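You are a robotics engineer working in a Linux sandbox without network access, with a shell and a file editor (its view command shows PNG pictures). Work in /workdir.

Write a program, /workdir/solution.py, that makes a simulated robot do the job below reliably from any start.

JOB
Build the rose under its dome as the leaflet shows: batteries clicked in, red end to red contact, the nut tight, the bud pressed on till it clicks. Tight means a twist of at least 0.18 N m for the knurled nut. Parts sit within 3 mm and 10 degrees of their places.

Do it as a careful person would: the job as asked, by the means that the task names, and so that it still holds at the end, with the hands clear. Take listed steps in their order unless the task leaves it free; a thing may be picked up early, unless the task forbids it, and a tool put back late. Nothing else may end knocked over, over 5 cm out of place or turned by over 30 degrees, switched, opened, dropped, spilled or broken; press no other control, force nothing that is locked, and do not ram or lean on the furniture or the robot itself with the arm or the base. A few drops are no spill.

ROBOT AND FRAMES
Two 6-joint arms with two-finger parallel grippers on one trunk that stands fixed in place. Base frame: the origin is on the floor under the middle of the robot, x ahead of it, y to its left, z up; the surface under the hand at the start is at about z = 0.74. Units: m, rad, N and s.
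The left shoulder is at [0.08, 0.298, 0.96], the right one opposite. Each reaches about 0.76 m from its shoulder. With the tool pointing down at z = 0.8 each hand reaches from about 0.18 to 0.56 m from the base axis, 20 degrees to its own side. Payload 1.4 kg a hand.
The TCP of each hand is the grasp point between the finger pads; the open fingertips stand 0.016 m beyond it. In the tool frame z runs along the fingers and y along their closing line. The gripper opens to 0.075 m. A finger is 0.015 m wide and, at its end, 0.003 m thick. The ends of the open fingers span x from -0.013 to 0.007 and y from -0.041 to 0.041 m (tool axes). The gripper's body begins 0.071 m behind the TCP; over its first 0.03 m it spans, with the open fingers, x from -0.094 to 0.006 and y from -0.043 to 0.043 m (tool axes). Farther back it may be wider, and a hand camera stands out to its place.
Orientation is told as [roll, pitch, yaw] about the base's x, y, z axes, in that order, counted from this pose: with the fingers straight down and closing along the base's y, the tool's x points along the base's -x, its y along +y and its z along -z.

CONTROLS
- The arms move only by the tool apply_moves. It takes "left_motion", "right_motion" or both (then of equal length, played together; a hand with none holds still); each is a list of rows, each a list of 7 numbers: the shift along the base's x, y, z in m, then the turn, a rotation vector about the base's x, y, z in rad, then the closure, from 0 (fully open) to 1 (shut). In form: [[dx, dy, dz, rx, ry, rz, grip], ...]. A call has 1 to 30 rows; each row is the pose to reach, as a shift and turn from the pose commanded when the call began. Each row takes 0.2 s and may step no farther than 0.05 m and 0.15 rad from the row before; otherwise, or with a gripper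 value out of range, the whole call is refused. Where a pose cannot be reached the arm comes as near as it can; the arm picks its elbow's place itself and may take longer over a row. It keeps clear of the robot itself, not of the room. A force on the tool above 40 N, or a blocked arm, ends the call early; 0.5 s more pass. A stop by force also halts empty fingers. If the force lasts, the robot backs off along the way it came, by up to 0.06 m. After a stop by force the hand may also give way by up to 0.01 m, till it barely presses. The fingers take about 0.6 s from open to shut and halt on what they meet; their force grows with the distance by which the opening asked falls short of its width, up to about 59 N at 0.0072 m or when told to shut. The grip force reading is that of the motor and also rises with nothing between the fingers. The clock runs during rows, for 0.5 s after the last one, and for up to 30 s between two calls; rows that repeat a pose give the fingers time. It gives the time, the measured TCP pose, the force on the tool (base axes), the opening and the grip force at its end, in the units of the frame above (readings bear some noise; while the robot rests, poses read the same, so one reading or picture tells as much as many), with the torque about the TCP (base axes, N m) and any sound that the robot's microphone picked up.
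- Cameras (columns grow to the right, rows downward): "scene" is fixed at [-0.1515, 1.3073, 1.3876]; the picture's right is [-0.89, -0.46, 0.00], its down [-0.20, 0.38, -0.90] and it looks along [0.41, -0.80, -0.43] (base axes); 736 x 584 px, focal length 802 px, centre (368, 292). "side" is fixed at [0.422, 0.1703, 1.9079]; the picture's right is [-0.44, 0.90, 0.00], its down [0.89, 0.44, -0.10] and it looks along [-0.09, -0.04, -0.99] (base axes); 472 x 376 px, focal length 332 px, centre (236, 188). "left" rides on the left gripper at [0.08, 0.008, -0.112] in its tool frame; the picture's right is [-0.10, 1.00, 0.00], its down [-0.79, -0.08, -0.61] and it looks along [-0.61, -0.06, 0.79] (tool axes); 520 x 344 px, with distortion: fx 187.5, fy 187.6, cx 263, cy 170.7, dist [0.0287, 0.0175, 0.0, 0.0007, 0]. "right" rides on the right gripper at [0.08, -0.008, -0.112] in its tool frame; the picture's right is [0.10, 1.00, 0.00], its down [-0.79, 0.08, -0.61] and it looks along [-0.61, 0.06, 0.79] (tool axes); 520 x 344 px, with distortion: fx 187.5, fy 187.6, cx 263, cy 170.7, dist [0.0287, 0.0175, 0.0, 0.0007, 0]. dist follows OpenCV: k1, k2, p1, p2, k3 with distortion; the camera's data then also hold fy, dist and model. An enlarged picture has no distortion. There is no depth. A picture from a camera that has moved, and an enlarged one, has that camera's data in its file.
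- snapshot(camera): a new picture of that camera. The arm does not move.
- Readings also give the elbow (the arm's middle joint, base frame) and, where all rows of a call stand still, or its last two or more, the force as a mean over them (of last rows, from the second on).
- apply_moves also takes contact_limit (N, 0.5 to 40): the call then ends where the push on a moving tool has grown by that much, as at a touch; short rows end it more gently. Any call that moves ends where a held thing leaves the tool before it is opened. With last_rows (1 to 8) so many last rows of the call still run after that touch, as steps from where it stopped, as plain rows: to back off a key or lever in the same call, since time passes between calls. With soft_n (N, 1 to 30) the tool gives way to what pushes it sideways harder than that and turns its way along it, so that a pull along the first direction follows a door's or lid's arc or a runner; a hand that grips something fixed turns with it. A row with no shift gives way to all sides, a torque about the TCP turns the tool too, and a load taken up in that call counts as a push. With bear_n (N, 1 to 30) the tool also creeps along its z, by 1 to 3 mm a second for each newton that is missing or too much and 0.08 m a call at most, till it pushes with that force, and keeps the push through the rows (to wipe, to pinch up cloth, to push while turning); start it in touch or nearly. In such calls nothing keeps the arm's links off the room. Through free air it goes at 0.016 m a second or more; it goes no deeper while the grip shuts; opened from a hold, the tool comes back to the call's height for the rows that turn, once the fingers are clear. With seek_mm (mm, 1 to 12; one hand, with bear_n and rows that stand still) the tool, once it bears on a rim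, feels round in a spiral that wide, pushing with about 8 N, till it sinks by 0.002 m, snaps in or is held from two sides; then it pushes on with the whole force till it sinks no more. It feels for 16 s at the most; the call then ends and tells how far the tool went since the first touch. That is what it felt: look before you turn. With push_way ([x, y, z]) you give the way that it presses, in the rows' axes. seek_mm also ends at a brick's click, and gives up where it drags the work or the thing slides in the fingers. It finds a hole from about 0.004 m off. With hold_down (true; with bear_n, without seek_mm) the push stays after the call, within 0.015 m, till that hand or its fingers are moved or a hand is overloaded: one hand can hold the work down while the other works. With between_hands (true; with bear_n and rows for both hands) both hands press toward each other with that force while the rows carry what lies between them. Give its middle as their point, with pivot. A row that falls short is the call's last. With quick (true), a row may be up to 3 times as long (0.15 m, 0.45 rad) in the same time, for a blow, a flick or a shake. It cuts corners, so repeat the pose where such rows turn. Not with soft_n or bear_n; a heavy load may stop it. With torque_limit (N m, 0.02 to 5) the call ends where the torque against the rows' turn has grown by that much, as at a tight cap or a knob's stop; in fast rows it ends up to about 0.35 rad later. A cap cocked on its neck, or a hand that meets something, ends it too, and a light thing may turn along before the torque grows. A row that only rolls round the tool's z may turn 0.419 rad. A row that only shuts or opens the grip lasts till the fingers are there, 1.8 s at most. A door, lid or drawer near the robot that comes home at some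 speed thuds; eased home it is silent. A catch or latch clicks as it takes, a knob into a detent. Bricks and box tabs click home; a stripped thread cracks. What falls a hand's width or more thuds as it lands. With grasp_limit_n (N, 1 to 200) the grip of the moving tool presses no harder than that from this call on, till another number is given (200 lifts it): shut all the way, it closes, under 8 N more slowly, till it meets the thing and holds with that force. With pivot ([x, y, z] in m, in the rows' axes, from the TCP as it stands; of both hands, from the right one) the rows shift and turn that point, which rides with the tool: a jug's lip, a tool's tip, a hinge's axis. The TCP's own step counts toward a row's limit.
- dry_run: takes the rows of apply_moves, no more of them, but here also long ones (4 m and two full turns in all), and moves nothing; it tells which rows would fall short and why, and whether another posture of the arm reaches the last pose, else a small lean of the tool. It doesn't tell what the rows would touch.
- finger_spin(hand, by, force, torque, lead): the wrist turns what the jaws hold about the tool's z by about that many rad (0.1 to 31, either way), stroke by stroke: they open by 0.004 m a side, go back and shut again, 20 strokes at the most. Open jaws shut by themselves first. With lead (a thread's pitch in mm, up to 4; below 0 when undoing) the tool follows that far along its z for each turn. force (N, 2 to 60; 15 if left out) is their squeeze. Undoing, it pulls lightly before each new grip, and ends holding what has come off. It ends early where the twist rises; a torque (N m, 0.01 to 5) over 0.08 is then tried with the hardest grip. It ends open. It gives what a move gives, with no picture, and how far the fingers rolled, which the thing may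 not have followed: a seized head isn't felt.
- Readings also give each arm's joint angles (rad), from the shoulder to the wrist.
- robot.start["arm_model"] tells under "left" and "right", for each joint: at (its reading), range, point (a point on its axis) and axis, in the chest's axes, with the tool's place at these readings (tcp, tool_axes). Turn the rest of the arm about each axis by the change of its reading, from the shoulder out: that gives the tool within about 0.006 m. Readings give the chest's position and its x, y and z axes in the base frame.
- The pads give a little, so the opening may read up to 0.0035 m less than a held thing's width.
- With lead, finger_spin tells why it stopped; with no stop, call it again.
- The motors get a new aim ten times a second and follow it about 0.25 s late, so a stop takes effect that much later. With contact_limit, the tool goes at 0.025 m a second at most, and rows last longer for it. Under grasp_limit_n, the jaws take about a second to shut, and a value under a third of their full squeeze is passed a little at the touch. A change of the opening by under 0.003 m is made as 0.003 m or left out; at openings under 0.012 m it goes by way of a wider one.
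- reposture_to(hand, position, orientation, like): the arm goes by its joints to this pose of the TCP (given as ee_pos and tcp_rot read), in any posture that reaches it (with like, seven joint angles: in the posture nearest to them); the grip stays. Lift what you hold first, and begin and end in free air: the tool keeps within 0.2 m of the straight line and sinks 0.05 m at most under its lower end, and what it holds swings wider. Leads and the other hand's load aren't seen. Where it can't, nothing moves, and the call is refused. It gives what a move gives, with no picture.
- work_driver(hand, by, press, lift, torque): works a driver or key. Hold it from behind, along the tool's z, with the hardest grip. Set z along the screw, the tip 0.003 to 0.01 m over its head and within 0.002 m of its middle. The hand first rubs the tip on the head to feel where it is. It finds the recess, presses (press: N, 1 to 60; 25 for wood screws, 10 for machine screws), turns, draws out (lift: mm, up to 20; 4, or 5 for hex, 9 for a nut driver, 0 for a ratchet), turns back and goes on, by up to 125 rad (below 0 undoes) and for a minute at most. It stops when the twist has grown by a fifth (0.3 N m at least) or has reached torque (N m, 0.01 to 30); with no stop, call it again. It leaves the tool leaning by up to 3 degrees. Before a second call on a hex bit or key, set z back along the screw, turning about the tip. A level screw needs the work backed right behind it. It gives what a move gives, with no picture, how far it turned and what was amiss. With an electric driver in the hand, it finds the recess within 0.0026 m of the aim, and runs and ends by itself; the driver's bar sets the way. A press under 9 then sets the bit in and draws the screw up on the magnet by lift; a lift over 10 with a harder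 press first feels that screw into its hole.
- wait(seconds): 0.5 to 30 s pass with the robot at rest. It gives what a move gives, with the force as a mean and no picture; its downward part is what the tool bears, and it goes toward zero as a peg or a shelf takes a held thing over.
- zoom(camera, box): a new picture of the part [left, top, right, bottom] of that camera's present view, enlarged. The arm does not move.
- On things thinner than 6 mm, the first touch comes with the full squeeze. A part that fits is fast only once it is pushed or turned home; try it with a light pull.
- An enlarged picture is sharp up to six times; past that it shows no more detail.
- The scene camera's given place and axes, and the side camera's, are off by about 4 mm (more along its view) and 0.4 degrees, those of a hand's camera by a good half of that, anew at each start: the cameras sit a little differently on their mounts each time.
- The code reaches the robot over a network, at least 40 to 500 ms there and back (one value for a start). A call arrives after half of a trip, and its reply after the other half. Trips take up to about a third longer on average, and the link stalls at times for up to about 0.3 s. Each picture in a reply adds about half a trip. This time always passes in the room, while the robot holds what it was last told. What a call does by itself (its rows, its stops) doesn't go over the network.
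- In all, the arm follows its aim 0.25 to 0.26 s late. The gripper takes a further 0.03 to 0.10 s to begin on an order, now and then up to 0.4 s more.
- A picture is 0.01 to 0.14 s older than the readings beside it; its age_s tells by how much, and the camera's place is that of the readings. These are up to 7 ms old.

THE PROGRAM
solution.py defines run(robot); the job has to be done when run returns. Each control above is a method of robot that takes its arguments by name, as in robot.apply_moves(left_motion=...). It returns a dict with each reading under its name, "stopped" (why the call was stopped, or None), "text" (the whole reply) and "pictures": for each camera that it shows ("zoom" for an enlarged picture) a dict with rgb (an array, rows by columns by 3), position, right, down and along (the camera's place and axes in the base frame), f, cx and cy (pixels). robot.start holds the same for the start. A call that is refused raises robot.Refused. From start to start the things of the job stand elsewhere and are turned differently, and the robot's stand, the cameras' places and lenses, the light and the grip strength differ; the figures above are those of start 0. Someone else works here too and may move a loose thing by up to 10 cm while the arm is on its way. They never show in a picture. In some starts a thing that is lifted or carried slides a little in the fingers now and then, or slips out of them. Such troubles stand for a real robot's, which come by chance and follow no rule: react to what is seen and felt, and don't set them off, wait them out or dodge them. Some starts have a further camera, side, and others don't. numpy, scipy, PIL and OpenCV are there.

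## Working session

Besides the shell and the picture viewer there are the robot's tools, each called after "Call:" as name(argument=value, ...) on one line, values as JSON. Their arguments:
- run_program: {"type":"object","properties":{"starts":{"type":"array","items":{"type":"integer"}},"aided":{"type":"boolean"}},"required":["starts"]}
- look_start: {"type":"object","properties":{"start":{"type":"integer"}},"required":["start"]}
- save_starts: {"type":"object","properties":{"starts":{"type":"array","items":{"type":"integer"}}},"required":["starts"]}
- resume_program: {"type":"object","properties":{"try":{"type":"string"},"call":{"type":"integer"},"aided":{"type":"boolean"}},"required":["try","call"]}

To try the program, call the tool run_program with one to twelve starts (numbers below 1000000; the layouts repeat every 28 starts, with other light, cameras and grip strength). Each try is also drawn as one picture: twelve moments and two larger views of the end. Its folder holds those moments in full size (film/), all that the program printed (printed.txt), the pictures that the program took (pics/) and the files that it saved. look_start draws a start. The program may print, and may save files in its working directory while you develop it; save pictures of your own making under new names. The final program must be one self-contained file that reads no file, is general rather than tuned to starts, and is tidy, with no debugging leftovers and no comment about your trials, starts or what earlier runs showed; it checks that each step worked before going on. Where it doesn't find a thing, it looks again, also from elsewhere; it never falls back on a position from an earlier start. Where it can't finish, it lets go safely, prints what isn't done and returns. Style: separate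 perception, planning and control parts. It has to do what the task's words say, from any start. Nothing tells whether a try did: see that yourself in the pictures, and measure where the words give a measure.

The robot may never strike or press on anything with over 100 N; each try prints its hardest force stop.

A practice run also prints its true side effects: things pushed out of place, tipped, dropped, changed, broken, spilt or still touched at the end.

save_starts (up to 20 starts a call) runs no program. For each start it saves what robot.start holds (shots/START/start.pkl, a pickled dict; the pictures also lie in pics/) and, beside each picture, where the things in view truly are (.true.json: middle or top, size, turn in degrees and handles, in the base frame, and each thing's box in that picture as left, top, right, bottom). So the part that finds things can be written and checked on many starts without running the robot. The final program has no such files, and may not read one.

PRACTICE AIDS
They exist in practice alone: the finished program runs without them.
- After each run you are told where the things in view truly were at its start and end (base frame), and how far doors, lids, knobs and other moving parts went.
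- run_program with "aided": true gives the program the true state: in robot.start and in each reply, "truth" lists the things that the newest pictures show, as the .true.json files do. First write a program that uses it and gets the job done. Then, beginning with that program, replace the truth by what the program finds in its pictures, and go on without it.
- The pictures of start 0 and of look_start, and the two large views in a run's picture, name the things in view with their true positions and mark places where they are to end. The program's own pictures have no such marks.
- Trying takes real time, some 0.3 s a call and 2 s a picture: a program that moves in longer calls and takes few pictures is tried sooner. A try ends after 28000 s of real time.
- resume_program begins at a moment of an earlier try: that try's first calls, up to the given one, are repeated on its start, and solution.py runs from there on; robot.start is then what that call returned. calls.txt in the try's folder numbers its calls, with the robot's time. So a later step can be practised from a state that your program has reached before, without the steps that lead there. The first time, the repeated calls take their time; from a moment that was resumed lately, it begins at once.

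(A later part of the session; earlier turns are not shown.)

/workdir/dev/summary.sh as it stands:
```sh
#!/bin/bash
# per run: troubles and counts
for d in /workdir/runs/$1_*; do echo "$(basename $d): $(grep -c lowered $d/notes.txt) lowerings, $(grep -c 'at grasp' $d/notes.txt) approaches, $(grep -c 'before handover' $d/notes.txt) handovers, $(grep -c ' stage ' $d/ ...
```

Call:
run_program(starts=[74,76,79,80,81,82,83,84])

```text
start 74: the program ran to its end; ended at 1362 s after 835 calls; force stops 0; side effects: none; picture: runs/044_start74/film.png
truly, at the start (base frame, m): dome base middle [0.481, -0.203, 0.767], turned -168.0 degrees; battery cover middle [0.372, -0.523, 0.747], turned -168.0 degrees; rose stem middle [0.488, -0.065, 0.799], turned -90.0 degrees; rose leaf middle [0.362, -0.027, 0.757], turned -161.0 degrees; rose leaf middle [0.275, -0.064, 0.745], turned -32.0 degrees; rose leaf middle [0.393, 0.213, 0.745], turned -177.0 degrees; rose calyx middle [0.316, -0.246, 0.75], turned 90.0 degrees; outer petal middle [0.606, 0.043, 0.744], turned -150.0 degrees; outer petal middle [0.639, 0.168, 0.744], turned 97.0 degrees; outer petal middle [0.67, -0.152, 0.744], turned 170.0 degrees; outer petal middle [0.44, -0.009, 0.744], turned -69.0 degrees; large petal ring middle [0.666, 0.151, 0.76], turned -2.0 degrees; small petal ring middle [0.662, 0.04, 0.757], turned 116.0 degrees; clear dome middle [0.542, -0.492, 0.831], turned -179.0 degrees; battery middle [0.566, -0.32, 0.747], turned -173.0 degrees; battery middle [0.482, -0.399, 0.747], turned -163.0 degrees
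truly, at the end (base frame, m): dome base middle [0.48, -0.203, 0.767], turned -168.0 degrees; battery cover middle [0.48, -0.204, 0.777], turned 116.0 degrees; rose stem middle [0.481, -0.203, 0.826], turned -77.0 degrees; rose leaf middle [0.477, -0.182, 0.805], turned 101.0 degrees; rose leaf middle [0.502, -0.199, 0.819], turned 12.0 degrees; rose leaf middle [0.459, -0.207, 0.833], turned -168.0 degrees; rose calyx middle [0.48, -0.203, 0.845], turned 12.0 degrees; outer petal middle [0.453, -0.21, 0.869], turned -168.0 degrees; outer petal middle [0.486, -0.23, 0.869], turned -78.0 degrees; outer petal middle [0.475, -0.175, 0.869], turned 102.0 degrees; outer petal middle [0.508, -0.198, 0.869], turned 12.0 degrees; large petal ring middle [0.481, -0.202, 0.875], turned -20.0 degrees; small petal ring middle [0.481, -0.203, 0.882], turned 66.0 degrees; clear dome middle [0.48, -0.203, 0.861], turned -141.0 degrees; battery middle [0.487, -0.232, 0.761], turned -167.0 degrees; battery middle [0.474, -0.175, 0.761], turned -168.0 degrees
large ring: the large ring is not where it was
The rose stands under its dome.

start 76: the program ran to its end; ended at 1010 s after 751 calls; force stops 0; side effects: none; picture: runs/044_start76/film.png
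truly, at the start (base frame, m): dome base middle [0.476, 0.084, 0.767], turned -95.0 degrees; battery cover middle [0.428, -0.226, 0.747], turned 98.0 degrees; rose stem middle [0.497, 0.256, 0.799], turned -96.0 degrees; rose leaf middle [0.573, 0.545, 0.745], turned 12.0 degrees; rose leaf middle [0.391, 0.552, 0.745], turned 91.0 degrees; rose leaf middle [0.423, 0.301, 0.757], turned -68.0 degrees; rose calyx middle [0.27, 0.303, 0.75], turned 16.0 degrees; outer petal middle [0.277, 0.523, 0.744], turned -69.0 degrees; outer petal middle [0.646, 0.468, 0.744], turned -70.0 degrees; outer petal middle [0.539, 0.192, 0.744], turned 20.0 degrees; outer petal middle [0.32, 0.068, 0.744], turned 64.0 degrees; large petal ring middle [0.55, 0.43, 0.776], turned 2.0 degrees; small petal ring middle [0.626, 0.161, 0.757], turned -35.0 degrees; clear dome middle [0.612, -0.199, 0.831], turned 82.0 degrees; battery middle [0.291, 0.204, 0.747], turned -102.0 degrees; battery middle [0.513, -0.054, 0.747], turned -13.0 degrees
truly, at the end (base frame, m): dome base middle [0.476, 0.083, 0.767], turned -95.0 degrees; battery cover middle [0.476, 0.083, 0.777], turned 77.0 degrees; rose stem middle [0.476, 0.083, 0.826], turned -96.0 degrees; rose leaf middle [0.473, 0.062, 0.833], turned -96.0 degrees; rose leaf middle [0.478, 0.105, 0.819], turned 84.0 degrees; rose leaf middle [0.454, 0.086, 0.805], turned 174.0 degrees; rose calyx middle [0.476, 0.083, 0.845], turned -96.0 degrees; outer petal middle [0.479, 0.111, 0.869], turned 84.0 degrees; outer petal middle [0.448, 0.085, 0.869], turned 174.0 degrees; outer petal middle [0.474, 0.055, 0.869], turned -96.0 degrees; outer petal middle [0.504, 0.08, 0.869], turned -6.0 degrees; large petal ring middle [0.477, 0.083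, 0.875], turned -56.0 degrees; small petal ring middle [0.476, 0.083, 0.882], turned -21.0 degrees; clear dome middle [0.476, 0.084, 0.861], turned 110.0 degrees; battery middle [0.505, 0.081, 0.761], turned -95.0 degrees; battery middle [0.447, 0.086, 0.761], turned -95.0 degrees
back battery: the battery is not where it was
The rose stands under its dome.

start 79: the program ran to its end; ended at 1029 s after 737 calls; force stops 0; side effects: none; picture: runs/044_start79/film.png
truly, at the start (base frame, m): dome base middle [0.467, 0.007, 0.767], turned -89.0 degrees; battery cover middle [0.304, -0.036, 0.747], turned -103.0 degrees; rose stem middle [0.504, 0.132, 0.799], turned -90.0 degrees; rose leaf middle [0.551, 0.422, 0.745], turned -78.0 degrees; rose leaf middle [0.426, 0.331, 0.75], turned -178.0 degrees; rose leaf middle [0.349, -0.101, 0.745], turned 75.0 degrees; rose calyx middle [0.399, 0.426, 0.75], turned -62.0 degrees; outer petal middle [0.459, 0.189, 0.744], turned 75.0 degrees; outer petal middle [0.705, 0.325, 0.744], turned -69.0 degrees; outer petal middle [0.626, 0.22, 0.744], turned 171.0 degrees; outer petal middle [0.589, 0.081, 0.744], turned -55.0 degrees; large petal ring middle [0.31, 0.436, 0.76], turned -59.0 degrees; small petal ring middle [0.273, 0.317, 0.757], turned -176.0 degrees; clear dome middle [0.462, -0.351, 0.831], turned -8.0 degrees; battery middle [0.562, -0.203, 0.747], turned 49.0 degrees; battery middle [0.269, 0.077, 0.747], turned 68.0 degrees
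truly, at the end (base frame, m): dome base middle [0.466, 0.007, 0.767], turned -90.0 degrees; battery cover middle [0.466, 0.008, 0.777], turned -118.0 degrees; rose stem middle [0.466, 0.007, 0.826], turned -89.0 degrees; rose leaf middle [0.466, -0.014, 0.833], turned -89.0 degrees; rose leaf middle [0.445, 0.007, 0.805], turned -180.0 degrees; rose leaf middle [0.466, 0.029, 0.819], turned 91.0 degrees; rose calyx middle [0.466, 0.007, 0.845], turned -178.0 degrees; outer petal middle [0.494, 0.007, 0.869], turned 2.0 degrees; outer petal middle [0.468, -0.021, 0.869], turned -88.0 degrees; outer petal middle [0.465, 0.035, 0.869], turned 92.0 degrees; outer petal middle [0.438, 0.006, 0.869], turned -178.0 degrees; large petal ring middle [0.466, 0.007, 0.875], turned -166.0 degrees; small petal ring middle [0.466, 0.007, 0.882], turned 79.0 degrees; clear dome middle [0.467, 0.008, 0.861], turned -66.0 degrees; battery middle [0.437, 0.007, 0.761], turned -90.0 degrees; battery middle [0.495, 0.008, 0.761], turned -88.0 degrees
The rose stands under its dome.

start 80: the program ran to its end; ended at 1392 s after 797 calls; force stops 0; side effects: none; picture: runs/044_start80/film.png
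truly, at the start (base frame, m): dome base middle [0.469, -0.15, 0.767], turned -81.0 degrees; battery cover middle [0.337, -0.394, 0.747], turned -106.0 degrees; rose stem middle [0.488, -0.015, 0.799], turned -90.0 degrees; rose leaf middle [0.403, 0.188, 0.757], turned -124.0 degrees; rose leaf middle [0.292, -0.002, 0.745], turned 35.0 degrees; rose leaf middle [0.327, -0.18, 0.745], turned 27.0 degrees; rose calyx middle [0.409, 0.084, 0.761], turned -179.0 degrees; outer petal middle [0.533, 0.28, 0.744], turned -107.0 degrees; outer petal middle [0.352, 0.322, 0.744], turned -158.0 degrees; outer petal middle [0.657, 0.204, 0.744], turned -51.0 degrees; outer petal middle [0.603, -0.021, 0.744], turned 82.0 degrees; large petal ring middle [0.356, 0.278, 0.76], turned -8.0 degrees; small petal ring middle [0.464, 0.289, 0.757], turned 38.0 degrees; clear dome middle [0.584, -0.499, 0.831], turned 18.0 degrees; battery middle [0.616, -0.387, 0.747], turned 11.0 degrees; battery middle [0.556, -0.331, 0.747], turned -63.0 degrees
truly, at the end (base frame, m): dome base middle [0.469, -0.15, 0.767], turned -81.0 degrees; battery cover middle [0.469, -0.15, 0.777], turned 8.0 degrees; rose stem middle [0.47, -0.149, 0.826], turned -82.0 degrees; rose leaf middle [0.448, -0.152, 0.805], turned -172.0 degrees; rose leaf middle [0.467, -0.128, 0.819], turned 98.0 degrees; rose leaf middle [0.473, -0.171, 0.833], turned -82.0 degrees; rose calyx middle [0.47, -0.149, 0.845], turned -174.0 degrees; outer petal middle [0.466, -0.121, 0.869], turned 96.0 degrees; outer petal middle [0.497, -0.145, 0.87], turned 6.0 degrees; outer petal middle [0.472, -0.177, 0.869], turned -84.0 degrees; outer petal middle [0.442, -0.151, 0.869], turned -174.0 degrees; large petal ring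 middle [0.47, -0.148, 0.875], turned -3.0 degrees; small petal ring middle [0.469, -0.148, 0.882], turned -39.0 degrees; clear dome middle [0.469, -0.15, 0.861], turned 79.0 degrees; battery middle [0.441, -0.154, 0.761], turned -82.0 degrees; battery middle [0.498, -0.145, 0.761], turned -82.0 degrees
The rose stands under its dome.

start 81: the program ran to its end; ended at 1216 s after 827 calls; force stops 0; side effects: none; picture: runs/044_start81/film.png
truly, at the start (base frame, m): dome base middle [0.458, -0.109, 0.767], turned -91.0 degrees; battery cover middle [0.296, -0.419, 0.747], turned 147.0 degrees; rose stem middle [0.488, 0.035, 0.799], turned -90.0 degrees; rose leaf middle [0.436, 0.118, 0.745], turned -95.0 degrees; rose leaf middle [0.315, -0.092, 0.745], turned 174.0 degrees; rose leaf middle [0.342, 0.048, 0.757], turned -128.0 degrees; rose calyx middle [0.504, 0.347, 0.75], turned 85.0 degrees; outer petal middle [0.643, 0.331, 0.744], turned -33.0 degrees; outer petal middle [0.575, 0.128, 0.76], turned 173.0 degrees; outer petal middle [0.595, 0.277, 0.744], turned -60.0 degrees; outer petal middle [0.685, -0.068, 0.744], turned -179.0 degrees; large petal ring middle [0.424, 0.336, 0.76], turned -72.0 degrees; small petal ring middle [0.531, 0.035, 0.773], turned 157.0 degrees; clear dome middle [0.57, -0.33, 0.831], turned 156.0 degrees; battery middle [0.318, -0.174, 0.747], turned -12.0 degrees; battery middle [0.447, -0.26, 0.747], turned -30.0 degrees
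truly, at the end (base frame, m): dome base middle [0.458, -0.109, 0.767], turned -91.0 degrees; battery cover middle [0.458, -0.109, 0.777], turned -122.0 degrees; rose stem middle [0.459, -0.108, 0.826], turned -91.0 degrees; rose leaf middle [0.459, -0.13, 0.833], turned -90.0 degrees; rose leaf middle [0.458, -0.087, 0.819], turned 90.0 degrees; rose leaf middle [0.437, -0.109, 0.805], turned 180.0 degrees; rose calyx middle [0.459, -0.108, 0.845], turned -1.0 degrees; outer petal middle [0.46, -0.08, 0.869], turned 89.0 degrees; outer petal middle [0.459, -0.136, 0.869], turned -91.0 degrees; outer petal middle [0.487, -0.108, 0.869], turned -1.0 degrees; outer petal middle [0.431, -0.107, 0.869], turned 179.0 degrees; large petal ring middle [0.459, -0.108, 0.875], turned -121.0 degrees; small petal ring middle [0.459, -0.108, 0.882], turned 146.0 degrees; clear dome middle [0.458, -0.11, 0.861], turned 164.0 degrees; battery middle [0.487, -0.11, 0.761], turned -91.0 degrees; battery middle [0.429, -0.108, 0.761], turned -92.0 degrees
cover: stopped in row 5 (right hand): the held thing left the tool; the commanded pose is now the measured one
cover: the cover is not where it was
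The rose stands under its dome.

start 82: the program ran to its end; ended at 1067 s after 746 calls; force stops 0; side effects: none; picture: runs/044_start82/film.png
truly, at the start (base frame, m): dome base middle [0.512, -0.344, 0.767], turned 178.0 degrees; battery cover middle [0.354, -0.653, 0.747], turned 91.0 degrees; rose stem middle [0.492, -0.184, 0.799], turned -89.0 degrees; rose leaf middle [0.393, -0.02, 0.752], turned 10.0 degrees; rose leaf middle [0.264, 0.032, 0.75], turned 45.0 degrees; rose leaf middle [0.286, -0.172, 0.752], turned -156.0 degrees; rose calyx middle [0.37, 0.042, 0.761], turned -114.0 degrees; outer petal middle [0.545, 0.055, 0.76], turned -156.0 degrees; outer petal middle [0.646, 0.117, 0.744], turned 158.0 degrees; outer petal middle [0.573, 0.183, 0.744], turned -141.0 degrees; outer petal middle [0.368, -0.229, 0.744], turned -127.0 degrees; large petal ring middle [0.64, -0.026, 0.76], turned -120.0 degrees; small petal ring middle [0.629, -0.186, 0.757], turned 70.0 degrees; clear dome middle [0.564, -0.626, 0.831], turned 167.0 degrees; battery middle [0.455, -0.538, 0.747], turned -101.0 degrees; battery middle [0.381, -0.354, 0.747], turned 45.0 degrees
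truly, at the end (base frame, m): dome base middle [0.512, -0.344, 0.767], turned 177.0 degrees; battery cover middle [0.512, -0.344, 0.777], turned -3.0 degrees; rose stem middle [0.512, -0.343, 0.826], turned -94.0 degrees; rose leaf middle [0.534, -0.344, 0.819], turned -3.0 degrees; rose leaf middle [0.491, -0.342, 0.833], turned 177.0 degrees; rose leaf middle [0.514, -0.322, 0.805], turned 86.0 degrees; rose calyx middle [0.512, -0.343, 0.845], turned -93.0 degrees; outer petal middle [0.512, -0.371, 0.869], turned -93.0 degrees; outer petal middle [0.484, -0.342, 0.869], turned 177.0 degrees; outer petal middle [0.54, -0.344, 0.869], turned -3.0 degrees; outer petal middle [0.514, -0.315, 0.869], turned 87.0 degrees; large petal ring middle [0.512, -0.343, 0.875], turned -77.0 degrees; small petal ring middle [0.512, -0.343, 0.882], turned 122.0 degrees; clear dome middle [0.511, -0.345, 0.861], turned -147.0 degrees; battery middle [0.514, -0.315, 0.761], turned 177.0 degrees; battery middle [0.511, -0.372, 0.761], turned 177.0 degrees
front petal: the petal is not where it was
front petal: the fingers missed the petal
The rose stands under its dome.

start 83: the program ran to its end; ended at 978 s after 726 calls; force stops 0; side effects: none; picture: runs/044_start83/film.png
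truly, at the start (base frame, m): dome base middle [0.472, -0.209, 0.767], turned 164.0 degrees; battery cover middle [0.372, -0.514, 0.747], turned -125.0 degrees; rose stem middle [0.498, -0.047, 0.799], turned -97.0 degrees; rose leaf middle [0.272, 0.189, 0.745], turned 120.0 degrees; rose leaf middle [0.288, -0.148, 0.745], turned 105.0 degrees; rose leaf middle [0.413, -0.048, 0.752], turned 5.0 degrees; rose calyx middle [0.311, 0.022, 0.761], turned 172.0 degrees; outer petal middle [0.752, 0.123, 0.744], turned 155.0 degrees; outer petal middle [0.434, 0.278, 0.744], turned -34.0 degrees; outer petal middle [0.293, 0.257, 0.744], turned 0.0 degrees; outer petal middle [0.557, -0.332, 0.744], turned -44.0 degrees; large petal ring middle [0.603, 0.241, 0.76], turned 179.0 degrees; small petal ring middle [0.329, -0.235, 0.757], turned -62.0 degrees; clear dome middle [0.574, -0.525, 0.831], turned 115.0 degrees; battery middle [0.461, -0.376, 0.747], turned -152.0 degrees; battery middle [0.274, -0.303, 0.747], turned -99.0 degrees
truly, at the end (base frame, m): dome base middle [0.471, -0.209, 0.767], turned 164.0 degrees; battery cover middle [0.472, -0.21, 0.777], turned -21.0 degrees; rose stem middle [0.472, -0.209, 0.826], turned -105.0 degrees; rose leaf middle [0.477, -0.188, 0.805], turned 74.0 degrees; rose leaf middle [0.492, -0.215, 0.819], turned -15.0 degrees; rose leaf middle [0.451, -0.203, 0.833], turned 165.0 degrees; rose calyx middle [0.472, -0.209, 0.845], turned 78.0 degrees; outer petal middle [0.444, -0.204, 0.869], turned 168.0 degrees; outer petal middle [0.499, -0.216, 0.869], turned -12.0 degrees; outer petal middle [0.466, -0.237, 0.869], turned -102.0 degrees; outer petal middle [0.477, -0.182, 0.869], turned 78.0 degrees; large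 petal ring middle [0.472, -0.209, 0.875], turned 136.0 degrees; small petal ring middle [0.472, -0.21, 0.882], turned 86.0 degrees; clear dome middle [0.47, -0.209, 0.861], turned 150.0 degrees; battery middle [0.479, -0.181, 0.761], turned 164.0 degrees; battery middle [0.463, -0.237, 0.761], turned 164.0 degrees
The rose stands under its dome.

start 84: the program ran to its end; ended at 1060 s after 778 calls; force stops 0; side effects: none; picture: runs/044_start84/film.png
truly, at the start (base frame, m): dome base middle [0.435, 0.11, 0.767], turned -95.0 degrees; battery cover middle [0.331, -0.187, 0.747], turned 110.0 degrees; rose stem middle [0.445, 0.286, 0.799], turned -89.0 degrees; rose leaf middle [0.224, 0.495, 0.745], turned -115.0 degrees; rose leaf middle [0.272, 0.208, 0.745], turned 107.0 degrees; rose leaf middle [0.27, 0.378, 0.755], turned -164.0 degrees; rose calyx middle [0.313, 0.496, 0.761], turned -114.0 degrees; outer petal middle [0.62, 0.534, 0.744], turned 78.0 degrees; outer petal middle [0.391, 0.445, 0.744], turned -83.0 degrees; outer petal middle [0.612, 0.494, 0.744], turned -141.0 degrees; outer petal middle [0.291, 0.068, 0.744], turned 89.0 degrees; large petal ring middle [0.289, 0.586, 0.76], turned 100.0 degrees; small petal ring middle [0.564, 0.14, 0.757], turned -157.0 degrees; clear dome middle [0.51, -0.219, 0.831], turned -50.0 degrees; battery middle [0.546, 0.022, 0.747], turned -74.0 degrees; battery middle [0.505, -0.085, 0.747], turned 146.0 degrees
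truly, at the end (base frame, m): dome base middle [0.434, 0.109, 0.767], turned -95.0 degrees; battery cover middle [0.434, 0.11, 0.777], turned 21.0 degrees; rose stem middle [0.434, 0.109, 0.826], turned -5.0 degrees; rose leaf middle [0.413, 0.111, 0.805], turned 175.0 degrees; rose leaf middle [0.436, 0.131, 0.819], turned 85.0 degrees; rose leaf middle [0.433, 0.088, 0.833], turned -95.0 degrees; rose calyx middle [0.434, 0.109, 0.845], turned 85.0 degrees; outer petal middle [0.433, 0.081, 0.869], turned -95.0 degrees; outer petal middle [0.437, 0.137, 0.869], turned 85.0 degrees; outer petal middle [0.406, 0.111, 0.869], turned 175.0 degrees; outer petal middle [0.462, 0.107, 0.869], turned -5.0 degrees; large petal ring middle [0.434, 0.109, 0.875], turned 13.0 degrees; small petal ring middle [0.435, 0.109, 0.882], turned -141.0 degrees; clear dome middle [0.434, 0.11, 0.861], turned -22.0 degrees; battery middle [0.463, 0.107, 0.761], turned -95.0 degrees; battery middle [0.405, 0.112, 0.761], turned -94.0 degrees
cover: stopped in row 5 (right hand): the held thing left the tool; the commanded pose is now the measured one
cover: the cover is not where it was
cover: stopped in row 8 (right hand): the held thing left the tool; the commanded pose is now the measured one
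cover: the cover is not where it was
right petal: stopped in row 13 (left hand): the held thing left the tool; the commanded pose is now the measured one
right petal: the petal is not where it was
The rose stands under its dome.
```

```bash
cd /workdir; dev/summary.sh 044 | cut -c1-260; for r in 044_start81 044_start84 043_start72; do echo == $r; grep -n -A22 'PLAN cover' runs/$r/notes.txt | head -40 | cut -c1-170; done
```

```text
044_start74: 23 lowerings, 30 approaches, 4 handovers, 1 stagings, 2 moved, dome [ 0.8 -0.3 0.6] 0 ri/le/sc
1 [659] TROUBLE the large ring is not where it was|
044_start76: 21 lowerings, 27 approaches, 4 handovers, 1 stagings, 1 moved, dome [-0.8 -0. 0.5] 0 ri/sc/le
1 [106] TROUBLE the battery is not where it was|
044_start79: 17 lowerings, 27 approaches, 4 handovers, 2 stagings, 0 moved, dome [-0.1 0.6 0.3] 0 ri/sc/si

044_start80: 19 lowerings, 34 approaches, 4 handovers, 2 stagings, 1 moved, dome [ 0.4 -0.7 0.5] 0 ri/sc/si

044_start81: 24 lowerings, 30 approaches, 5 handovers, 1 stagings, 0 moved, dome [ 0.9 -0.1 0.8] 0 ri/le/si
1 [188] TROUBLE stopped in row 5 (right hand): the held thing left the tool; the commanded p|1 [191] TROUBLE the cover is not where it was|
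044_start82: 16 lowerings, 28 approaches, 5 handovers, 1 stagings, 2 moved, dome [1.1 1.2 0.5] 0 ri/le/sc
1 [498] TROUBLE the petal is not where it was|1 [529] TROUBLE the fingers missed the petal|
044_start83: 17 lowerings, 29 approaches, 6 handovers, 1 stagings, 0 moved, dome [0.8 0.1 0.6] 0 ri/le/sc

044_start84: 17 lowerings, 27 approaches, 4 handovers, 1 stagings, 1 moved, dome [-0.1 -0.3 0.4] 0 ri/le/sc
1 [173] TROUBLE stopped in row 5 (right hand): the held thing left the tool; the commanded p|1 [176] TROUBLE the cover is not where it was|1 [203] TROUBLE stopped in row 8 (right hand): the held thing left the tool; the commanded p|1 [206] TROUBLE the cover is
== 044_start81
40:[177] PLAN cover right 0.2 1.0 w 32.0 None
41-[179] regain right [-0.4 0.7 1.3 0deg] True
42-[182] before pick cover 0.89 d[0.5 -0.7 0.8 0deg] ri/sc
43-[183] at grasp [ 0.4 -1.5 0.2] elbow 2.22
44-[184] shut 30.7 56.1
45-[187] hold cover 0.85 d[0.0 -0.5 -0.2 0deg] ri/sc
46-[187] seat 0.0 1.1 0.0
47-[188] TROUBLE stopped in row 5 (right hand): the held thing left the tool; the commanded pose is now the measured one
48-[189] regain left [0.1 0.1 0.0 0deg] True
49-[191] regain right [0.3 0.5 0.9 0deg] True
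50-[191] TROUBLE the cover is not where it was
51-[211] refit cover 0.05
52-[211] refit cradle 0.63
53-[211] found cover 1.00 [ 339.4 -400. 747. ] 1.0
54:[211] PLAN cover right 0.2 1.0 w 32.0 None
55-[214] before pick cover 0.90 d[-0.0 0.6 1.2 0deg] ri/sc
56-[215] at grasp [-0.4 -1.6 0.7] elbow 2.07
57-[216] shut 30.2 56.5
58-[219] hold cover 0.86 d[-0.3 -0.5 0.4 0deg] ri/sc
59-[219] seat 0.0 1.1 0.0
60-[224] aim cover 0.81 d[-0.0 0.3 0.1 1deg] base 0.64 d[-1.0 -0.8 0.0 0deg] all 0.68 ri/sc/si
61-[224] hover [-1.7 0.9 27.2]
62-[229] lowered [0. 0. 0.] [ 0.6 -0.9 26.2] [ 0.9 -0.7 14.8] 24.0
63-[230] down [ 0.1 0.3 -0.5] 0.0
64-[235] raw [-0.4 0.2 -0.1]
65-[235] CHECK cover 0.83 d[-0.4 0.2 -0.1 0deg] base 0.68 d[0.0 -0.5 -0.0 0deg] [-0.4 0.2 -0.1] 0 ri/sc/si
66-[235] ===== cover t=310
67-[236] PLAN nut right 0.8 32.2 w 31.0 None
68-[239] before pick nut 0.83 d[-0.6 -0.5 -0.1 1deg] ri/sc
69-[240] at grasp [-1.4 -0.2 -1.2] elbow 1.07
70-[241] shut 29.1 55.9
71-[244] hold nut 0.81 d[1.0 -0.4 0.6 0deg] ri/sc
72-[244] seat 0.1 30.6 0.0
73-[248] aim nut 0.82 d[-0.1 -0.0 0.3 0deg] base 0.78 d[0.3 0.2 -0.0 0deg] all 0.83 ri/sc
74-[248] hover [ 0.4 0.9 16.2]
75-[253] lowered [0. 0. 0.] [-1.6 0.8 15.2] [-0.1 -0.2 4.3] 9.4
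76-[257] raw [-0. -0. 4.6]
== 044_start84
35:[168] PLAN cover right 0.4 31.0 w 32.0 None
36-[170] before pick cover 0.70 d[1.8 0.5 0.9 0deg] ri
37-[171] at grasp [ 0.1 -0.8 -0.5] elbow 2.40
38-[172] shut 30.8 58.6
39-[173] TROUBLE stopped in row 5 (right hand): the held thing left the tool; the commanded pose is now the measured one
40-[174] regain left [-0.0 0.3 0.2 0deg] True
41-[176] regain right [1.3 -1.2 0.1 0deg] True
42-[176] TROUBLE the cover is not where it was
43-[195] refit cover 0.09
44-[195] refit cradle 0.55
45-[195] found cover 1.00 [ 328.7 -183. 747. ] 1.0
46:[195] PLAN cover right 0.4 31.0 w 32.0 None
47-[197] before pick cover 0.68 d[1.8 1.6 1.1 0deg] ri
48-[198] at grasp [-1.3 0.1 1. ] elbow 2.42
49-[199] shut 30.1 59.4
50-[202] hold cover 0.75 d[-0.3 -0.3 0.1 0deg] ri/sc
51-[202] seat 0.1 30.9 0.0
52-[203] TROUBLE stopped in row 8 (right hand): the held thing left the tool; the commanded pose is now the measured one
53-[204] regain left [0.0 0.0 0.0 0deg] True
54-[206] regain right [1.7 -0.2 1.1 0deg] True
55-[206] TROUBLE the cover is not where it was
56-[218] refit cradle 0.73
57-[218] refit cover 0.09
58-[218] found cover 1.00 [ 336.5 -173. 747. ] 1.0
59:[218] PLAN cover right 0.4 31.0 w 32.0 None
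60-[221] before pick cover 0.72 d[0.9 0.2 0.7 0deg] ri/sc
61-[222] at grasp [-0.4 0.3 0.7] elbow 2.39
62-[223] shut 31.0 58.8
63-[226] hold cover 0.76 d[0.4 -0.5 -0.9 0deg] ri/sc
64-[226] seat 0.1 31.3 0.0
65-[232] aim cover 0.61 d[-0.8 0.2 1.2 0deg] base 0.57 d[-0.4 0.4 0.1 0deg] all 0.63 ri/sc/si
66-[232] hover [ 1.1 -0.4 27.5]
67-[236] lowered [0. 0. 0.] [ 0.3 -0.3 26.5] [ 0.6 -0.3 13.5] 24.0
68-[237] down [ 0.4 1.8 -0.1] 0.0
69-[242] raw [-0.6 0.6 -0.2]
70-[242] CHECK cover 0.66 d[-0.6 0.6 -0.2 0deg] base 0.62 d[0.1 -0.2 -0.0 1deg] [-0.6 0.6 -0.2] 0 ri/sc/si
71-[242] ===== cover t=273
72-[243] PLAN nut right 0.6 30.3 w 31.0 None
73-[246] before pick nut 0.79 d[0.6 -0.3 -0.3 1deg] ri/si
74-[247] at grasp [-0.8 -0.6 -0.2] elbow 0.91
== 043_start72
28:[154] PLAN cover right 0.2 1.0 w 32.0 None
29-[156] regain right [0.7 0.0 2.9 0deg] True
30-[159] before pick cover 0.86 d[-1.3 -0.5 1.1 0deg] ri/sc
31-[160] at grasp [-0.6 -0.3 -0.6] elbow 1.11
32-[161] shut 31.0 55.0
33-[164] hold cover 0.84 d[0.0 -0.3 -0.7 0deg] ri/sc
34-[164] seat 0.0 1.2 0.0
35-[165] TROUBLE stopped in row 5 (right hand): the held thing left the tool; the commanded pose is now the measured one
36-[166] regain left [-0.0 0.2 -0.0 0deg] True
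37-[168] regain right [2.1 -0.6 3.0 1deg] True
38-[168] TROUBLE the cover is not where it was
39-[187] refit cover 0.08
40-[187] refit cradle 0.27
41-[187] refit nut 0.53
42-[187] found cover 1.00 [ 454.6 -506.4 747.6] 1.1
43-[187] found cradle 1.00 [ 348.4 -375.2 747.2] 1.0
44:[187] PLAN cover right 0.2 1.1 w 32.0 None
45-[190] before pick cover 0.86 d[-1.4 -0.8 0.9 0deg] ri/sc
46-[191] at grasp [-1.1 -0.2 0.3] elbow 1.21
47-[192] shut 31.3 54.7
48-[195] hold cover 0.85 d[-1.8 -0.3 -1.2 1deg] ri/sc
49-[195] seat 0.0 1.5 0.0
50-[199] aim cover 0.82 d[0.3 0.1 -0.5 1deg] base 0.59 d[-0.2 -0.8 0.1 0deg] all 0.62 ri/sc
51-[199] hover [ 1.6 -0.8 27.5]
52-[202] lowered [0. 0. 0.] [-0.7 0.3 26.5] [-0.8 -0.9 14.8] 24.0
53-[203] down [-1.4 -0.8 0.3] 0.0
54-[207] raw [ 0.8 -0. 0.1]
55-[207] CHECK cover 0.81 d[0.8 -0.0 0.1 0deg] base 0.72 d[-0.6 -0.8 0.1 0deg] [ 0.8 -0. 0.1] 0 ri/sc
56-[207] ===== cover t=256
57-[208] PLAN nut right 0.2 1.6 w 31.0 None
58-[211] before pick nut 0.77 d[0.8 1.3 -0.8 1deg] ri/sc
59-[212] at grasp [ 0.4 0.5 -0.1] elbow 2.20
60-[213] shut 29.5 54.6
61-[216] hold nut 0.83 d[1.3 -0.2 -1.2 1deg] ri/sc
62-[216] seat 0.0 1.3 0.0
63-[222] aim nut 0.81 d[-0.4 0.0 0.7 1deg] base 0.76 d[0.0 0.7 0.1 0deg] all 0.76 ri/le/sc
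64-[222] hover [ 1.5 -0.2 15. ]
65-[227] lowered [0. 0. 0.] [-1.2 -1.1 13.6] [0.3 0.2 4.3] 9.4
66-[232] raw [-0. -0.1 4.7]
```

```bash
cd /workdir; cat src/screwing.py; cat src/grasps.py
```

```text
import itertools
import numpy as np
from geometry import *
from kinematics import *
from armmodel import *
from shapes import *
from control import *
from collision import *
from grasps import *
from planner import *
from sight import *
from skills import *

# ----------------------------------------------------------------------------
# Turning the nut down its post.
# ----------------------------------------------------------------------------
SWEEP_STEP = 5 * DEG
NUT_OPENING, NUT_SEAT, NUT_TRAVEL, NUT_PITCH = np.array([43, 44.6, 4.4, 1.5]) * MM
HOLDING_PUSH, FIRM_TWIST, AMPLE_TWIST = 19, 0.27, 0.38


def spun(tool, centre, angles):
    """A tool pose turned clockwise about an upright axis by each of these angles."""
    return np.array([pose(centre) @ turn(UP, -angle) @ pose(-centre) @ tool for angle in angles])


class Screwing:
    def __init__(self, hands, nut, base):
        self.hands, self.rig, self.sight, self.nut, self.base = hands, hands.rig, hands.sight, nut, base
        self.friction = 0.0

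    def open_ways(self, model, tools):
        """Which of these poses an arm can take with the fingers open."""
        obstacles = Obstacles.of([thing.shape for thing in self.hands.bench.things if thing is not self.nut])
        joints = model.solve(tools)
        free = (model.slack(joints) > 0.08) & (model.slack(model.solve(backed(tools, 0.03))) > 0.02)
        if free.any():
            balls = arm_balls(model, joints[free], NUT_OPENING, fine=False)
            free[free] = (obstacles.room(balls, 5 * MM) > 0.5 * MM) & (table_room(balls) > 5 * MM)
        return free

    def best_stroke(self):
        """The arm, its grasp at the start of a stroke and the stroke's angle.

        The less the joints other than the wrist's roll have to sway, the less the base is dragged about.
        """
        strokes, angles = [], np.arange(0, 2 * np.pi, SWEEP_STEP)
        upright = pose(self.nut.pose[:3, 3])
        for arm, grasp in itertools.product(self.rig.arms.values(), across_axis(NUT, 31, [(7.5, 5)], range(-55, 20, 5))):
            tools = spun(upright @ grasp.pose, self.nut.middle, angles)
            free = np.tile(self.open_ways(arm.model, tools), 2)
            lengths = [np.argmin(np.r_[free[first:], False]) - 1 for first in range(len(angles))]
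            tools = np.roll(tools, -np.argmax(lengths), 0)[:max(lengths) + 1]
            if len(tools) > 3:
                sway = np.linalg.norm(np.diff(arm.model.solve(tools)[:, :5], axis=0), axis=1).mean() / SWEEP_STEP
                stroke = max(lengths) * SWEEP_STEP
                strokes.append((min(stroke, np.pi) - 2 * sway, arm, inverse(upright) @ tools[0], stroke))
        if not strokes:
            raise Trouble("no hand can turn the nut")
        return max(strokes, key=lambda entry: entry[0])[1:]

    def look(self, hand):
        views = self.sight.pictures(hand, marks_on(self.nut), box(self.base.middle, 0.08))
        look = self.sight.anchor(views, {self.base: STANDING, self.nut: spread([0.25 * MM, 0.25 * MM, 2 * MM], [DEG, DEG, 1e-4])})
        note("nut", look, self.nut, self.base, look.links[self.nut].pose[:3, 3])  # dev
        if look.agreement(self.nut) < 0.4:
            raise Trouble("the nut is not seen on its post")
        look.adopt()
        spin = hole_spin(views[0], self.base)
        note("spin %.0f" % (spin / DEG))  # dev
        if abs(spin) > 10 * DEG:
            self.base.pose = self.base.pose @ turn(UP, spin)
        return look

    def twist(self, arm):
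        """The torque with which the nut resists being turned clockwise, less what the joints' friction adds."""
        lever = arm.pose[:3, 3] - self.nut.middle
        return self.rig.reply[arm.hand + "_torque"][2] + np.cross(lever, self.rig.reply[arm.hand + "_force"])[2] - self.friction

    def idle(self, arm, start, stroke):
        """Learns what twist is read while the open fingers go round the nut."""
        twists = []
        for angle in np.array([1, 2, 3]) / 3 * min(stroke, 36 * DEG):
            self.swing(arm, start, [angle], 0)
            twists.append(self.twist(arm))
        note("idle", *["%.2f" % twist for twist in twists])  # dev
        self.friction = max(np.mean(twists), 0.04)
        self.swing(arm, start, np.linspace(angle, 0, 9), 0)

    def swing(self, arm, start, angles, push):
        """Takes the tool through these turns from the start, pushing down with this force."""
        path = arm.paced(arm.model.solve(spun(start, self.nut.middle, angles)), 1.0)
        self.rig.play({arm.hand: arm.commands(path, -push * UP)})

    @staticmethod
    def push(arm):
        return -min(HOLDING_PUSH, MOST_GIVE / arm.model.give(arm.joints, UP)) * UP

    def tighten(self, arm, stroke):
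        """Turns in small steps while the push keeps the base from spinning; gives the angle and the greatest twist."""
        start, done, twists = arm.pose, 0.0, np.zeros(1)
        self.rig.play({arm.hand: arm.commands([arm.joints] * 4, np.linspace(0.25, 1, 4)[:, None] * self.push(arm))})
        while done < stroke and max(twists) < AMPLE_TWIST and sum(twists > 0.15) + sum(twists > FIRM_TWIST) < 7:
            step = min((15 if done > 30 * DEG and max(twists) < 0.1 else 5) * DEG, stroke - done + 1e-6)
            tools = spun(start, self.nut.middle, done + step * np.array([0.5, 1, 1]))
            self.rig.play({arm.hand: arm.commands(arm.model.solve(tools), self.push(arm))})
            done += step
            twists = np.r_[twists, self.twist(arm)]
            slide = difference(arm.pose, tools[-1])[:3]
            note("turned %.0f twist %.2f" % (done / DEG, twists[-1]), slide, arm.width)  # dev
            if np.linalg.norm(slide[:2]) > 7 * MM:
                break
        self.rig.play({arm.hand: arm.commands([arm.joints] * 3, np.array([[0.6], [0.3], [0]]) * self.push(arm))})
        return done, max(twists)

    def run(self):
        """Runs the nut down stroke by stroke, until it has withstood enough twist in more than one grip.

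        Tells whether it has; if not, it spins freely at the post's foot.
        """
        arm, grasp, stroke = self.best_stroke()
        hand, twists, free, spun_in_vain = arm.hand, [], NUT_TRAVEL, 0.0
        note("stroke", hand, stroke / DEG, np.arccos(-grasp[2, 2]) / DEG + 1)  # dev
        self.hands.reach(hand, backed(pose(self.nut.pose[:3, 3]) @ grasp, 0.03), NUT_OPENING)
        for _ in range(int(12 * np.pi / stroke) + 8):
            goal = self.look(hand).correction(arm) @ pose(self.nut.pose[:3, 3]) @ grasp
            self.rig.glide(hand, goal)
            if not self.friction:
                self.idle(arm, goal, stroke)
            self.rig.trim(hand, goal, FINGERTIP * UP, 1.5 * MM)
            self.rig.shut(hand)
            done = min(stroke, (min(free, self.nut.local[2, 3] - NUT_SEAT) - 0.6 * MM) / NUT_PITCH * 2 * np.pi)
            if done > stroke / 2:
                free -= done * NUT_PITCH / (2 * np.pi)
                self.swing(arm, arm.pose, np.linspace(0, done, 40)[1:], 4)
                note("swung %.0f twist %.2f" % (done / DEG, self.twist(arm)))  # dev
            else:
                done, twist = self.tighten(arm, stroke)
                twists.append(twist)
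                spun_in_vain += done * (twist < FIRM_TWIST and self.nut.local[2, 3] < NUT_SEAT + 0.8 * MM)
            self.rig.open_to(hand, NUT_OPENING)
            tight = sum(twist > FIRM_TWIST for twist in twists) >= 2 or sum(twist > 0.2 for twist in twists) >= 4
            if tight or spun_in_vain > 3 * np.pi:
                self.hands.let_go(hand, self.nut, NUT_OPENING)
                self.look(hand)
                return tight
            self.swing(arm, goal, np.linspace(done, 0, 40), 0)
        raise Trouble("the nut does not get tight")
from functools import lru_cache
import itertools
import cv2
import numpy as np
from geometry import *
from shapes import *
from robotshape import *
from collision import *

# ----------------------------------------------------------------------------
# Ways to hold each kind of part.
# ----------------------------------------------------------------------------
STANDOFF = 0.045
TIP = np.array([0.9 * MM, 0, FINGERTIP])


def backed(tools, distance):
    """Tool poses drawn back along their fingers."""
    return tools @ pose(-distance * UP)


class Grasp:
    """A tool pose in the part's frame; settled is where it is once the part has swivelled into line with the pads."""

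    def __init__(self, kind, transform, width, cost=0.0, settled=None, gaps=(7, 4.5, 2.8), places=True, passes=False):
        self.kind, self.pose, self.width, self.cost = kind, transform, width, cost
        self.settled = transform if settled is None else settled
        self.places, self.passes = places, passes
        self.openings = [min(width + 2 * gap * MM, FULL_OPENING) for gap in gaps]

    @lru_cache(4096)
    def fits(self, opening):
        """Whether the fingers get round the part at this opening, and shut on it where they should."""
        if not opening:
            return True
        part = own_surface(self.kind)
        coming = moved(np.array([backed(self.pose, back) for back in (0, 0.01, 0.025)]), hand_balls(round(opening, 3)))
        shut = moved(self.settled, hand_balls(round(self.width + 3 * MM, 3)))
        return part.room(coming, 2 * MM).min() > 1.5 * MM and part.room(shut, 2 * MM) > 0.6 * MM


@lru_cache
def own_surface(kind):
    return Obstacles([surface(kind.mesh, np.eye(4))])


def pinch(centre, closing, approach, depth):
    """The tool pose with the fingertips this many millimetres beyond a point."""
    return pose(np.asarray(centre) * MM, frame(approach, closing)) @ at(0.45 * depth - 0.9, 0, depth - FINGERTIP / MM)


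def on_pad(across, along):
    """Whether places, counted from the middle of a finger's end, lie on its face."""
    return (across < 5.3 * MM) & (across > 0.9 * along - 5.3 * MM) & (along <= 0)


def squared_up(kind, tool):
    """The tool pose near this one at which the fingers shut furthest on a thin part, and the width between them."""
    slopes = np.stack(np.meshgrid(*[np.linspace(-0.4, 0.4, 33)] * 2), -1).reshape(-1, 2)
    for _ in range(2):
        points = apply(inverse(tool), kind.mesh.scatter(MM)[0]) - TIP
        points = points[on_pad(points[:, 0], points[:, 2])]
        middle = points.mean(0)
        sides = points[:, 1] - slopes @ (points - middle)[:, [0, 2]].T
        highs, lows = (sides + 0.05 * points[:, 2]).max(1), (sides - 0.05 * points[:, 2]).min(1)
        best = (highs - lows).argmin()
        centre = TIP + (middle[0], (highs + lows)[best] / 2, middle[2])
        tool = tool @ pose(centre, rotation([-slopes[best, 1], 0, slopes[best, 0]])) @ pose(-centre * (1, 0, 1))
    return tool, (highs - lows)[best]


def across_axis(kind, width, spots, tilts, yaws=(0,), **options):
    """Pinches across the part's axis; spots are (height, depth) in order of merit, tilt 0 comes from the top."""
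    return [Grasp(kind, at(yaw=yaw) @ at(z=height, pitch=tilt) @ pinch((0, 0, 0), Y_AXIS, -UP, depth), width * MM,
                  0.15 * rank, **options)
            for (rank, (height, depth)), tilt, yaw in itertools.product(enumerate(spots), tilts, yaws)]


def tab_pinches():
    """A petal is light and swivels into line when its tab is pinched askew."""
    grasps = []
    for straight in across_axis(PETAL, 4, [(-6, 4), (-6, 2.2)], range(-180, 180, 15), (0, 180)):
        for twist, roll in itertools.product(range(-30, 31, 15), (-18, 0, 18)):
            askew = at(z=13) @ at(yaw=twist, roll=roll) @ at(z=-13)
            grasps.append(Grasp(PETAL, straight.pose @ askew, 4 * MM, straight.cost + (twist / 35) ** 2 + (roll / 25) ** 2,
                                straight.pose, (8, 5.5, 3.5), places=False))
    return grasps


def edge_pinches():
    """Across a petal's whole width."""
    edge = petal_wall(0.7, 1.0)
    straight = [Grasp(PETAL, at(edge[0], 0, edge[2]) @ at(yaw=yaw, pitch=tilt) @ pinch((0, 0, 0), Y_AXIS, -UP, depth),
                      44 * MM, 1.2 + 0.2 * (depth < 4), places=False)
                for yaw in (0, 180) for tilt in range(-180, 180, 15) for depth in (5, 2.5)]
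    return straight


def wall_pinches():
    grasps = []
    for up, across, slant, side in itertools.product((0.75, 0.86), (0, -0.35, 0.35, -0.65, 0.65), range(-80, 81, 20), (1, -1)):
        centre, higher, beside = petal_wall(np.array([0, 0.01, 0]) + up, np.array([0, 0, 0.01]) + across)
        normal = unit(np.cross(beside - centre, higher - centre))
        approach = rotation(normal * slant * DEG) @ (np.cross(normal, np.cross(normal, UP)))
        tool, width = squared_up(PETAL, pinch(centre, side * normal, approach, 4))
        if width < 4.5 * MM:
            grasps.append(Grasp(PETAL, tool, width + 0.5 * MM, 100 * width + 0.3 * (slant / 80) ** 2, gaps=(6, 4), passes=True))
    return grasps


def blade_pinches():
    slope = at(35, 0, 20, pitch=-10)
    pinches = [squared_up(LEAF, slope @ at(yaw=yaw) @ pinch((0, 0, 0), side * UP, -X_AXIS, 3))
               for yaw in range(-100, 101, 20) for side in (1, -1)]
    return [Grasp(LEAF, tool, width + 0.5 * MM, 0.5 + 100 * width, passes=True) for tool, width in pinches]


def cone_pinches():
    """The top of a bud is all that stands out when it leans in the flower."""
    return [Grasp(BUD, at(z=31, pitch=tilt) @ at(roll=roll) @ pinch((0, 0, 0), Y_AXIS, -UP, depth), (11 + depth) * MM,
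                  10 - 0.3 * depth, gaps=(6, 4), places=False)
            for depth in (6, 4.5, 3) for tilt in range(-45, 46, 15) for roll in (-8, 0, 8)]


def presses(kind):
    """Holds for pressing a part home, counted from its top: the bud is pinched, else the shut fingertips are set on it."""
    if kind is BUD:
        return across_axis(kind, 17, [(-8.3, 3), (-7.3, 3)], range(-75, 76, 5))
    return [Grasp(kind, at(pitch=tilt) @ pinch((0, 0, 0), Y_AXIS, -UP, 0) @ at(np.clip(tilt / 8, -4, 4)), 0.0)
            for tilt in range(-70, 71, 10)]


@lru_cache
def grasps_of(kind):
    every, upper = range(-180, 180, 15), range(-120, 121, 12)
    sideways = [tilt * side for tilt in range(30, 151, 12) for side in (1, -1)]
    return {
        BATTERY: lambda: across_axis(kind, 14, [(0, 4.5), (0, 3.2), (0, 2)], sideways),
        COVER: lambda: across_axis(kind, 32, [(10.5, 5), (12, 5), (14, 5)], range(-60, 61, 10)),
        NUT: lambda: across_axis(kind, 31, [(6.5, 5), (8, 5), (9.5, 5), (10, 4)], every, (0, 90)),
        STEM: lambda: (across_axis(kind, 6, [(70, 9), (90, 8), (70, 3)], upper, passes=True)
                       + across_axis(kind, 6, [(70, 9), (70, 3), (70, 1.5), (45, 1.5), (70, 0), (45, 0)], sideways)),
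        LEAF: lambda: blade_pinches() + across_axis(kind, 14, [(7, 4.5), (10, 4.5), (12.5, 4)], every,
                                                    [yaw + side for yaw in range(-45, 46, 15) for side in (0, 180)]),
        CALYX: lambda: across_axis(kind, 39, [(14, 6), (17, 5)], every, range(0, 90, 15)),
        PETAL: lambda: tab_pinches() + edge_pinches() + wall_pinches(),
        LARGE_RING: lambda: across_axis(kind, 53, [(33, 5.5), (34.5, 4)], upper, gaps=(7, 4.5)),
        SMALL_RING: lambda: across_axis(kind, 36, [(29.5, 4)], upper, gaps=(7, 4.5)),
        BUD: lambda: (across_axis(kind, 17, [(25.5, 4), (26.5, 4)], upper, passes=True) + cone_pinches()
                      + across_axis(kind, 15.5, [(10, 4), (8, 4), (7, 2.5)], sideways, places=False)),
        DOME: lambda: across_axis(kind, 23.6, [(175, 9)], range(-90, 91, 10), gaps=(10, 7)),
    }[kind]()


# ----------------------------------------------------------------------------
# Makeshift holds on a part that lies badly, for the attitudes that the arm can take there.
# ----------------------------------------------------------------------------
CELL = 1.25 * MM
DISCS = [cv2.getStructuringElement(cv2.MORPH_ELLIPSE, (size, size)) for size in (5, 9)]
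PAD = np.uint8(on_pad(*np.meshgrid(np.arange(-21, 5) * CELL, np.arange(-18, 1) * CELL)))


def tips_drop(matrix, width):
    """How far the lowest corner of the fingers' ends lies under the point between them."""
    return 5.3 * MM * abs(matrix[2, 0]) + (width / 2 + 2.4 * MM) * abs(matrix[2, 1])


def snatches(kind, part, matrices):
    """Pinches at the places where the width between the fingers changes least with an error in their place."""
    middle, grasps = apply(part, kind.mesh.middle), []
    points = apply(part, kind.mesh.scatter(max(1.1 * MM, kind.mesh.radius / 35))[0]) - middle
    half = int(kind.mesh.radius / CELL) + 10
    across, along = np.meshgrid(*[np.arange(-half, half + 1) * CELL] * 2)
    for matrix in matrices:
        local = points @ matrix
        cells = tuple(np.round(local[:, [2, 0]].T / CELL).astype(int) + half)
        sides = np.full((2, *across.shape), -1, np.float32)
        for side, way in zip(sides, (1, -1)):
            np.maximum.at(side, cells, np.float32(way * local[:, 1]))
            side[:] = cv2.dilate(side, PAD, anchor=(21, 18))
        width, tips = sides.sum(0), np.stack([across, (sides[0] - sides[1]) / 2, along], -1)
        near_loss, far_loss = (width - cv2.erode(width, disc) for disc in DISCS)
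        cost = (0.4 * near_loss + 0.15 * np.minimum(far_loss, 6 * MM)) / MM + 12 * np.hypot(across, along)
        lowest_corner = tips @ matrix[2] - tips_drop(matrix, width + 6 * MM)
        cost[(width < 0) | (width > 0.062) | (near_loss > 1.6 * MM) | (lowest_corner < points[:, 2].min() + 1.2 * MM)] = np.inf
        for _ in range(4):
            cell = np.unravel_index(cost.argmin(), cost.shape)
            pinched = local[on_pad(*(local - tips[cell] - (0, 0, CELL / 2))[:, [0, 2]].T)]
            if cost[cell] == np.inf or not len(pinched):
                break
            touches = [pinched[way * pinched[:, 1] > (way * pinched[:, 1]).max() - 0.5 * MM].mean(0) for way in (1, -1)]
            slant = (np.linalg.norm((touches[0] - touches[1])[[0, 2]]) - 2 * MM) / (width[cell] + 4 * MM)
            if slant < 0.55:
                tool = pose(middle + matrix @ (tips[cell] - TIP), matrix)
                grasps.append(Grasp(kind, inverse(part) @ tool, max(float(width[cell]), 2 * MM),
                                    cost[cell] + 5 * max(0, slant) ** 2, places=False))
            cost[np.hypot(across - across[cell], along - along[cell]) < 7 * MM] = np.inf
    return grasps


def holds_down(kind, part, matrices):
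    """The shut fingertips set on the low, open places of a flat part."""
    points, grasps = apply(part, kind.mesh.scatter(4 * MM)[0]), []
    outline = cv2.convexHull(np.float32(points[:, :2]))
    depths = np.array([cv2.pointPolygonTest(outline, np.float32(point[:2]), True) for point in points])
    spots = np.flatnonzero((depths > 7 * MM) & (points[:, 2] < points[:, 2].min() + 6 * MM))
    for matrix, spot in zip(matrices, itertools.cycle(spots)):
        tool = inverse(part) @ pose(points[spot] + (tips_drop(matrix, 0) + MM) * UP - matrix @ TIP, matrix)
        if own_surface(kind).room(moved(shifted(tool, 3 * MM * part[2, :3]), hand_balls(0.0))) > 0.5 * MM:
            grasps.append(Grasp(kind, tool, 0.0, 100 * (depths.max() - depths[spot]), gaps=(0,)))
    return grasps
```

```bash
cd /workdir; cat runs/0[2-4]*/printed.txt | grep 'left the tool' | cut -d: -f1 | sed 's/.* //' | sort | uniq -c; grep -l 'left the tool' runs/0[2-4]*/printed.txt | while read f; do echo "$(dirname $f | xargs basename): $(grep 'left the tool' $f | sed 's/: stopped in row / /; s/ (.*//' | tr '\n' ',')"; done; ls -d runs/0[2-4]* | wc -l
```

```text
      2 bud
      6 cover
      7 petal
      2 stem
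028_start19: stem 12,
028_start20: bud 4,
028_start21: stem 9,
028_start22: bud 3,
031_start29: back petal 4,
031_start31: cover 17,
035_start39: back petal 13,
035_start42: cover 6,
035_start87: back petal 1,
040_start53: front petal 4,
040_start75: front petal 8,
042_start68: back petal 3,
043_start72: cover 5,
044_start81: cover 5,
044_start84: cover 5,cover 8,right petal 13,
108
```

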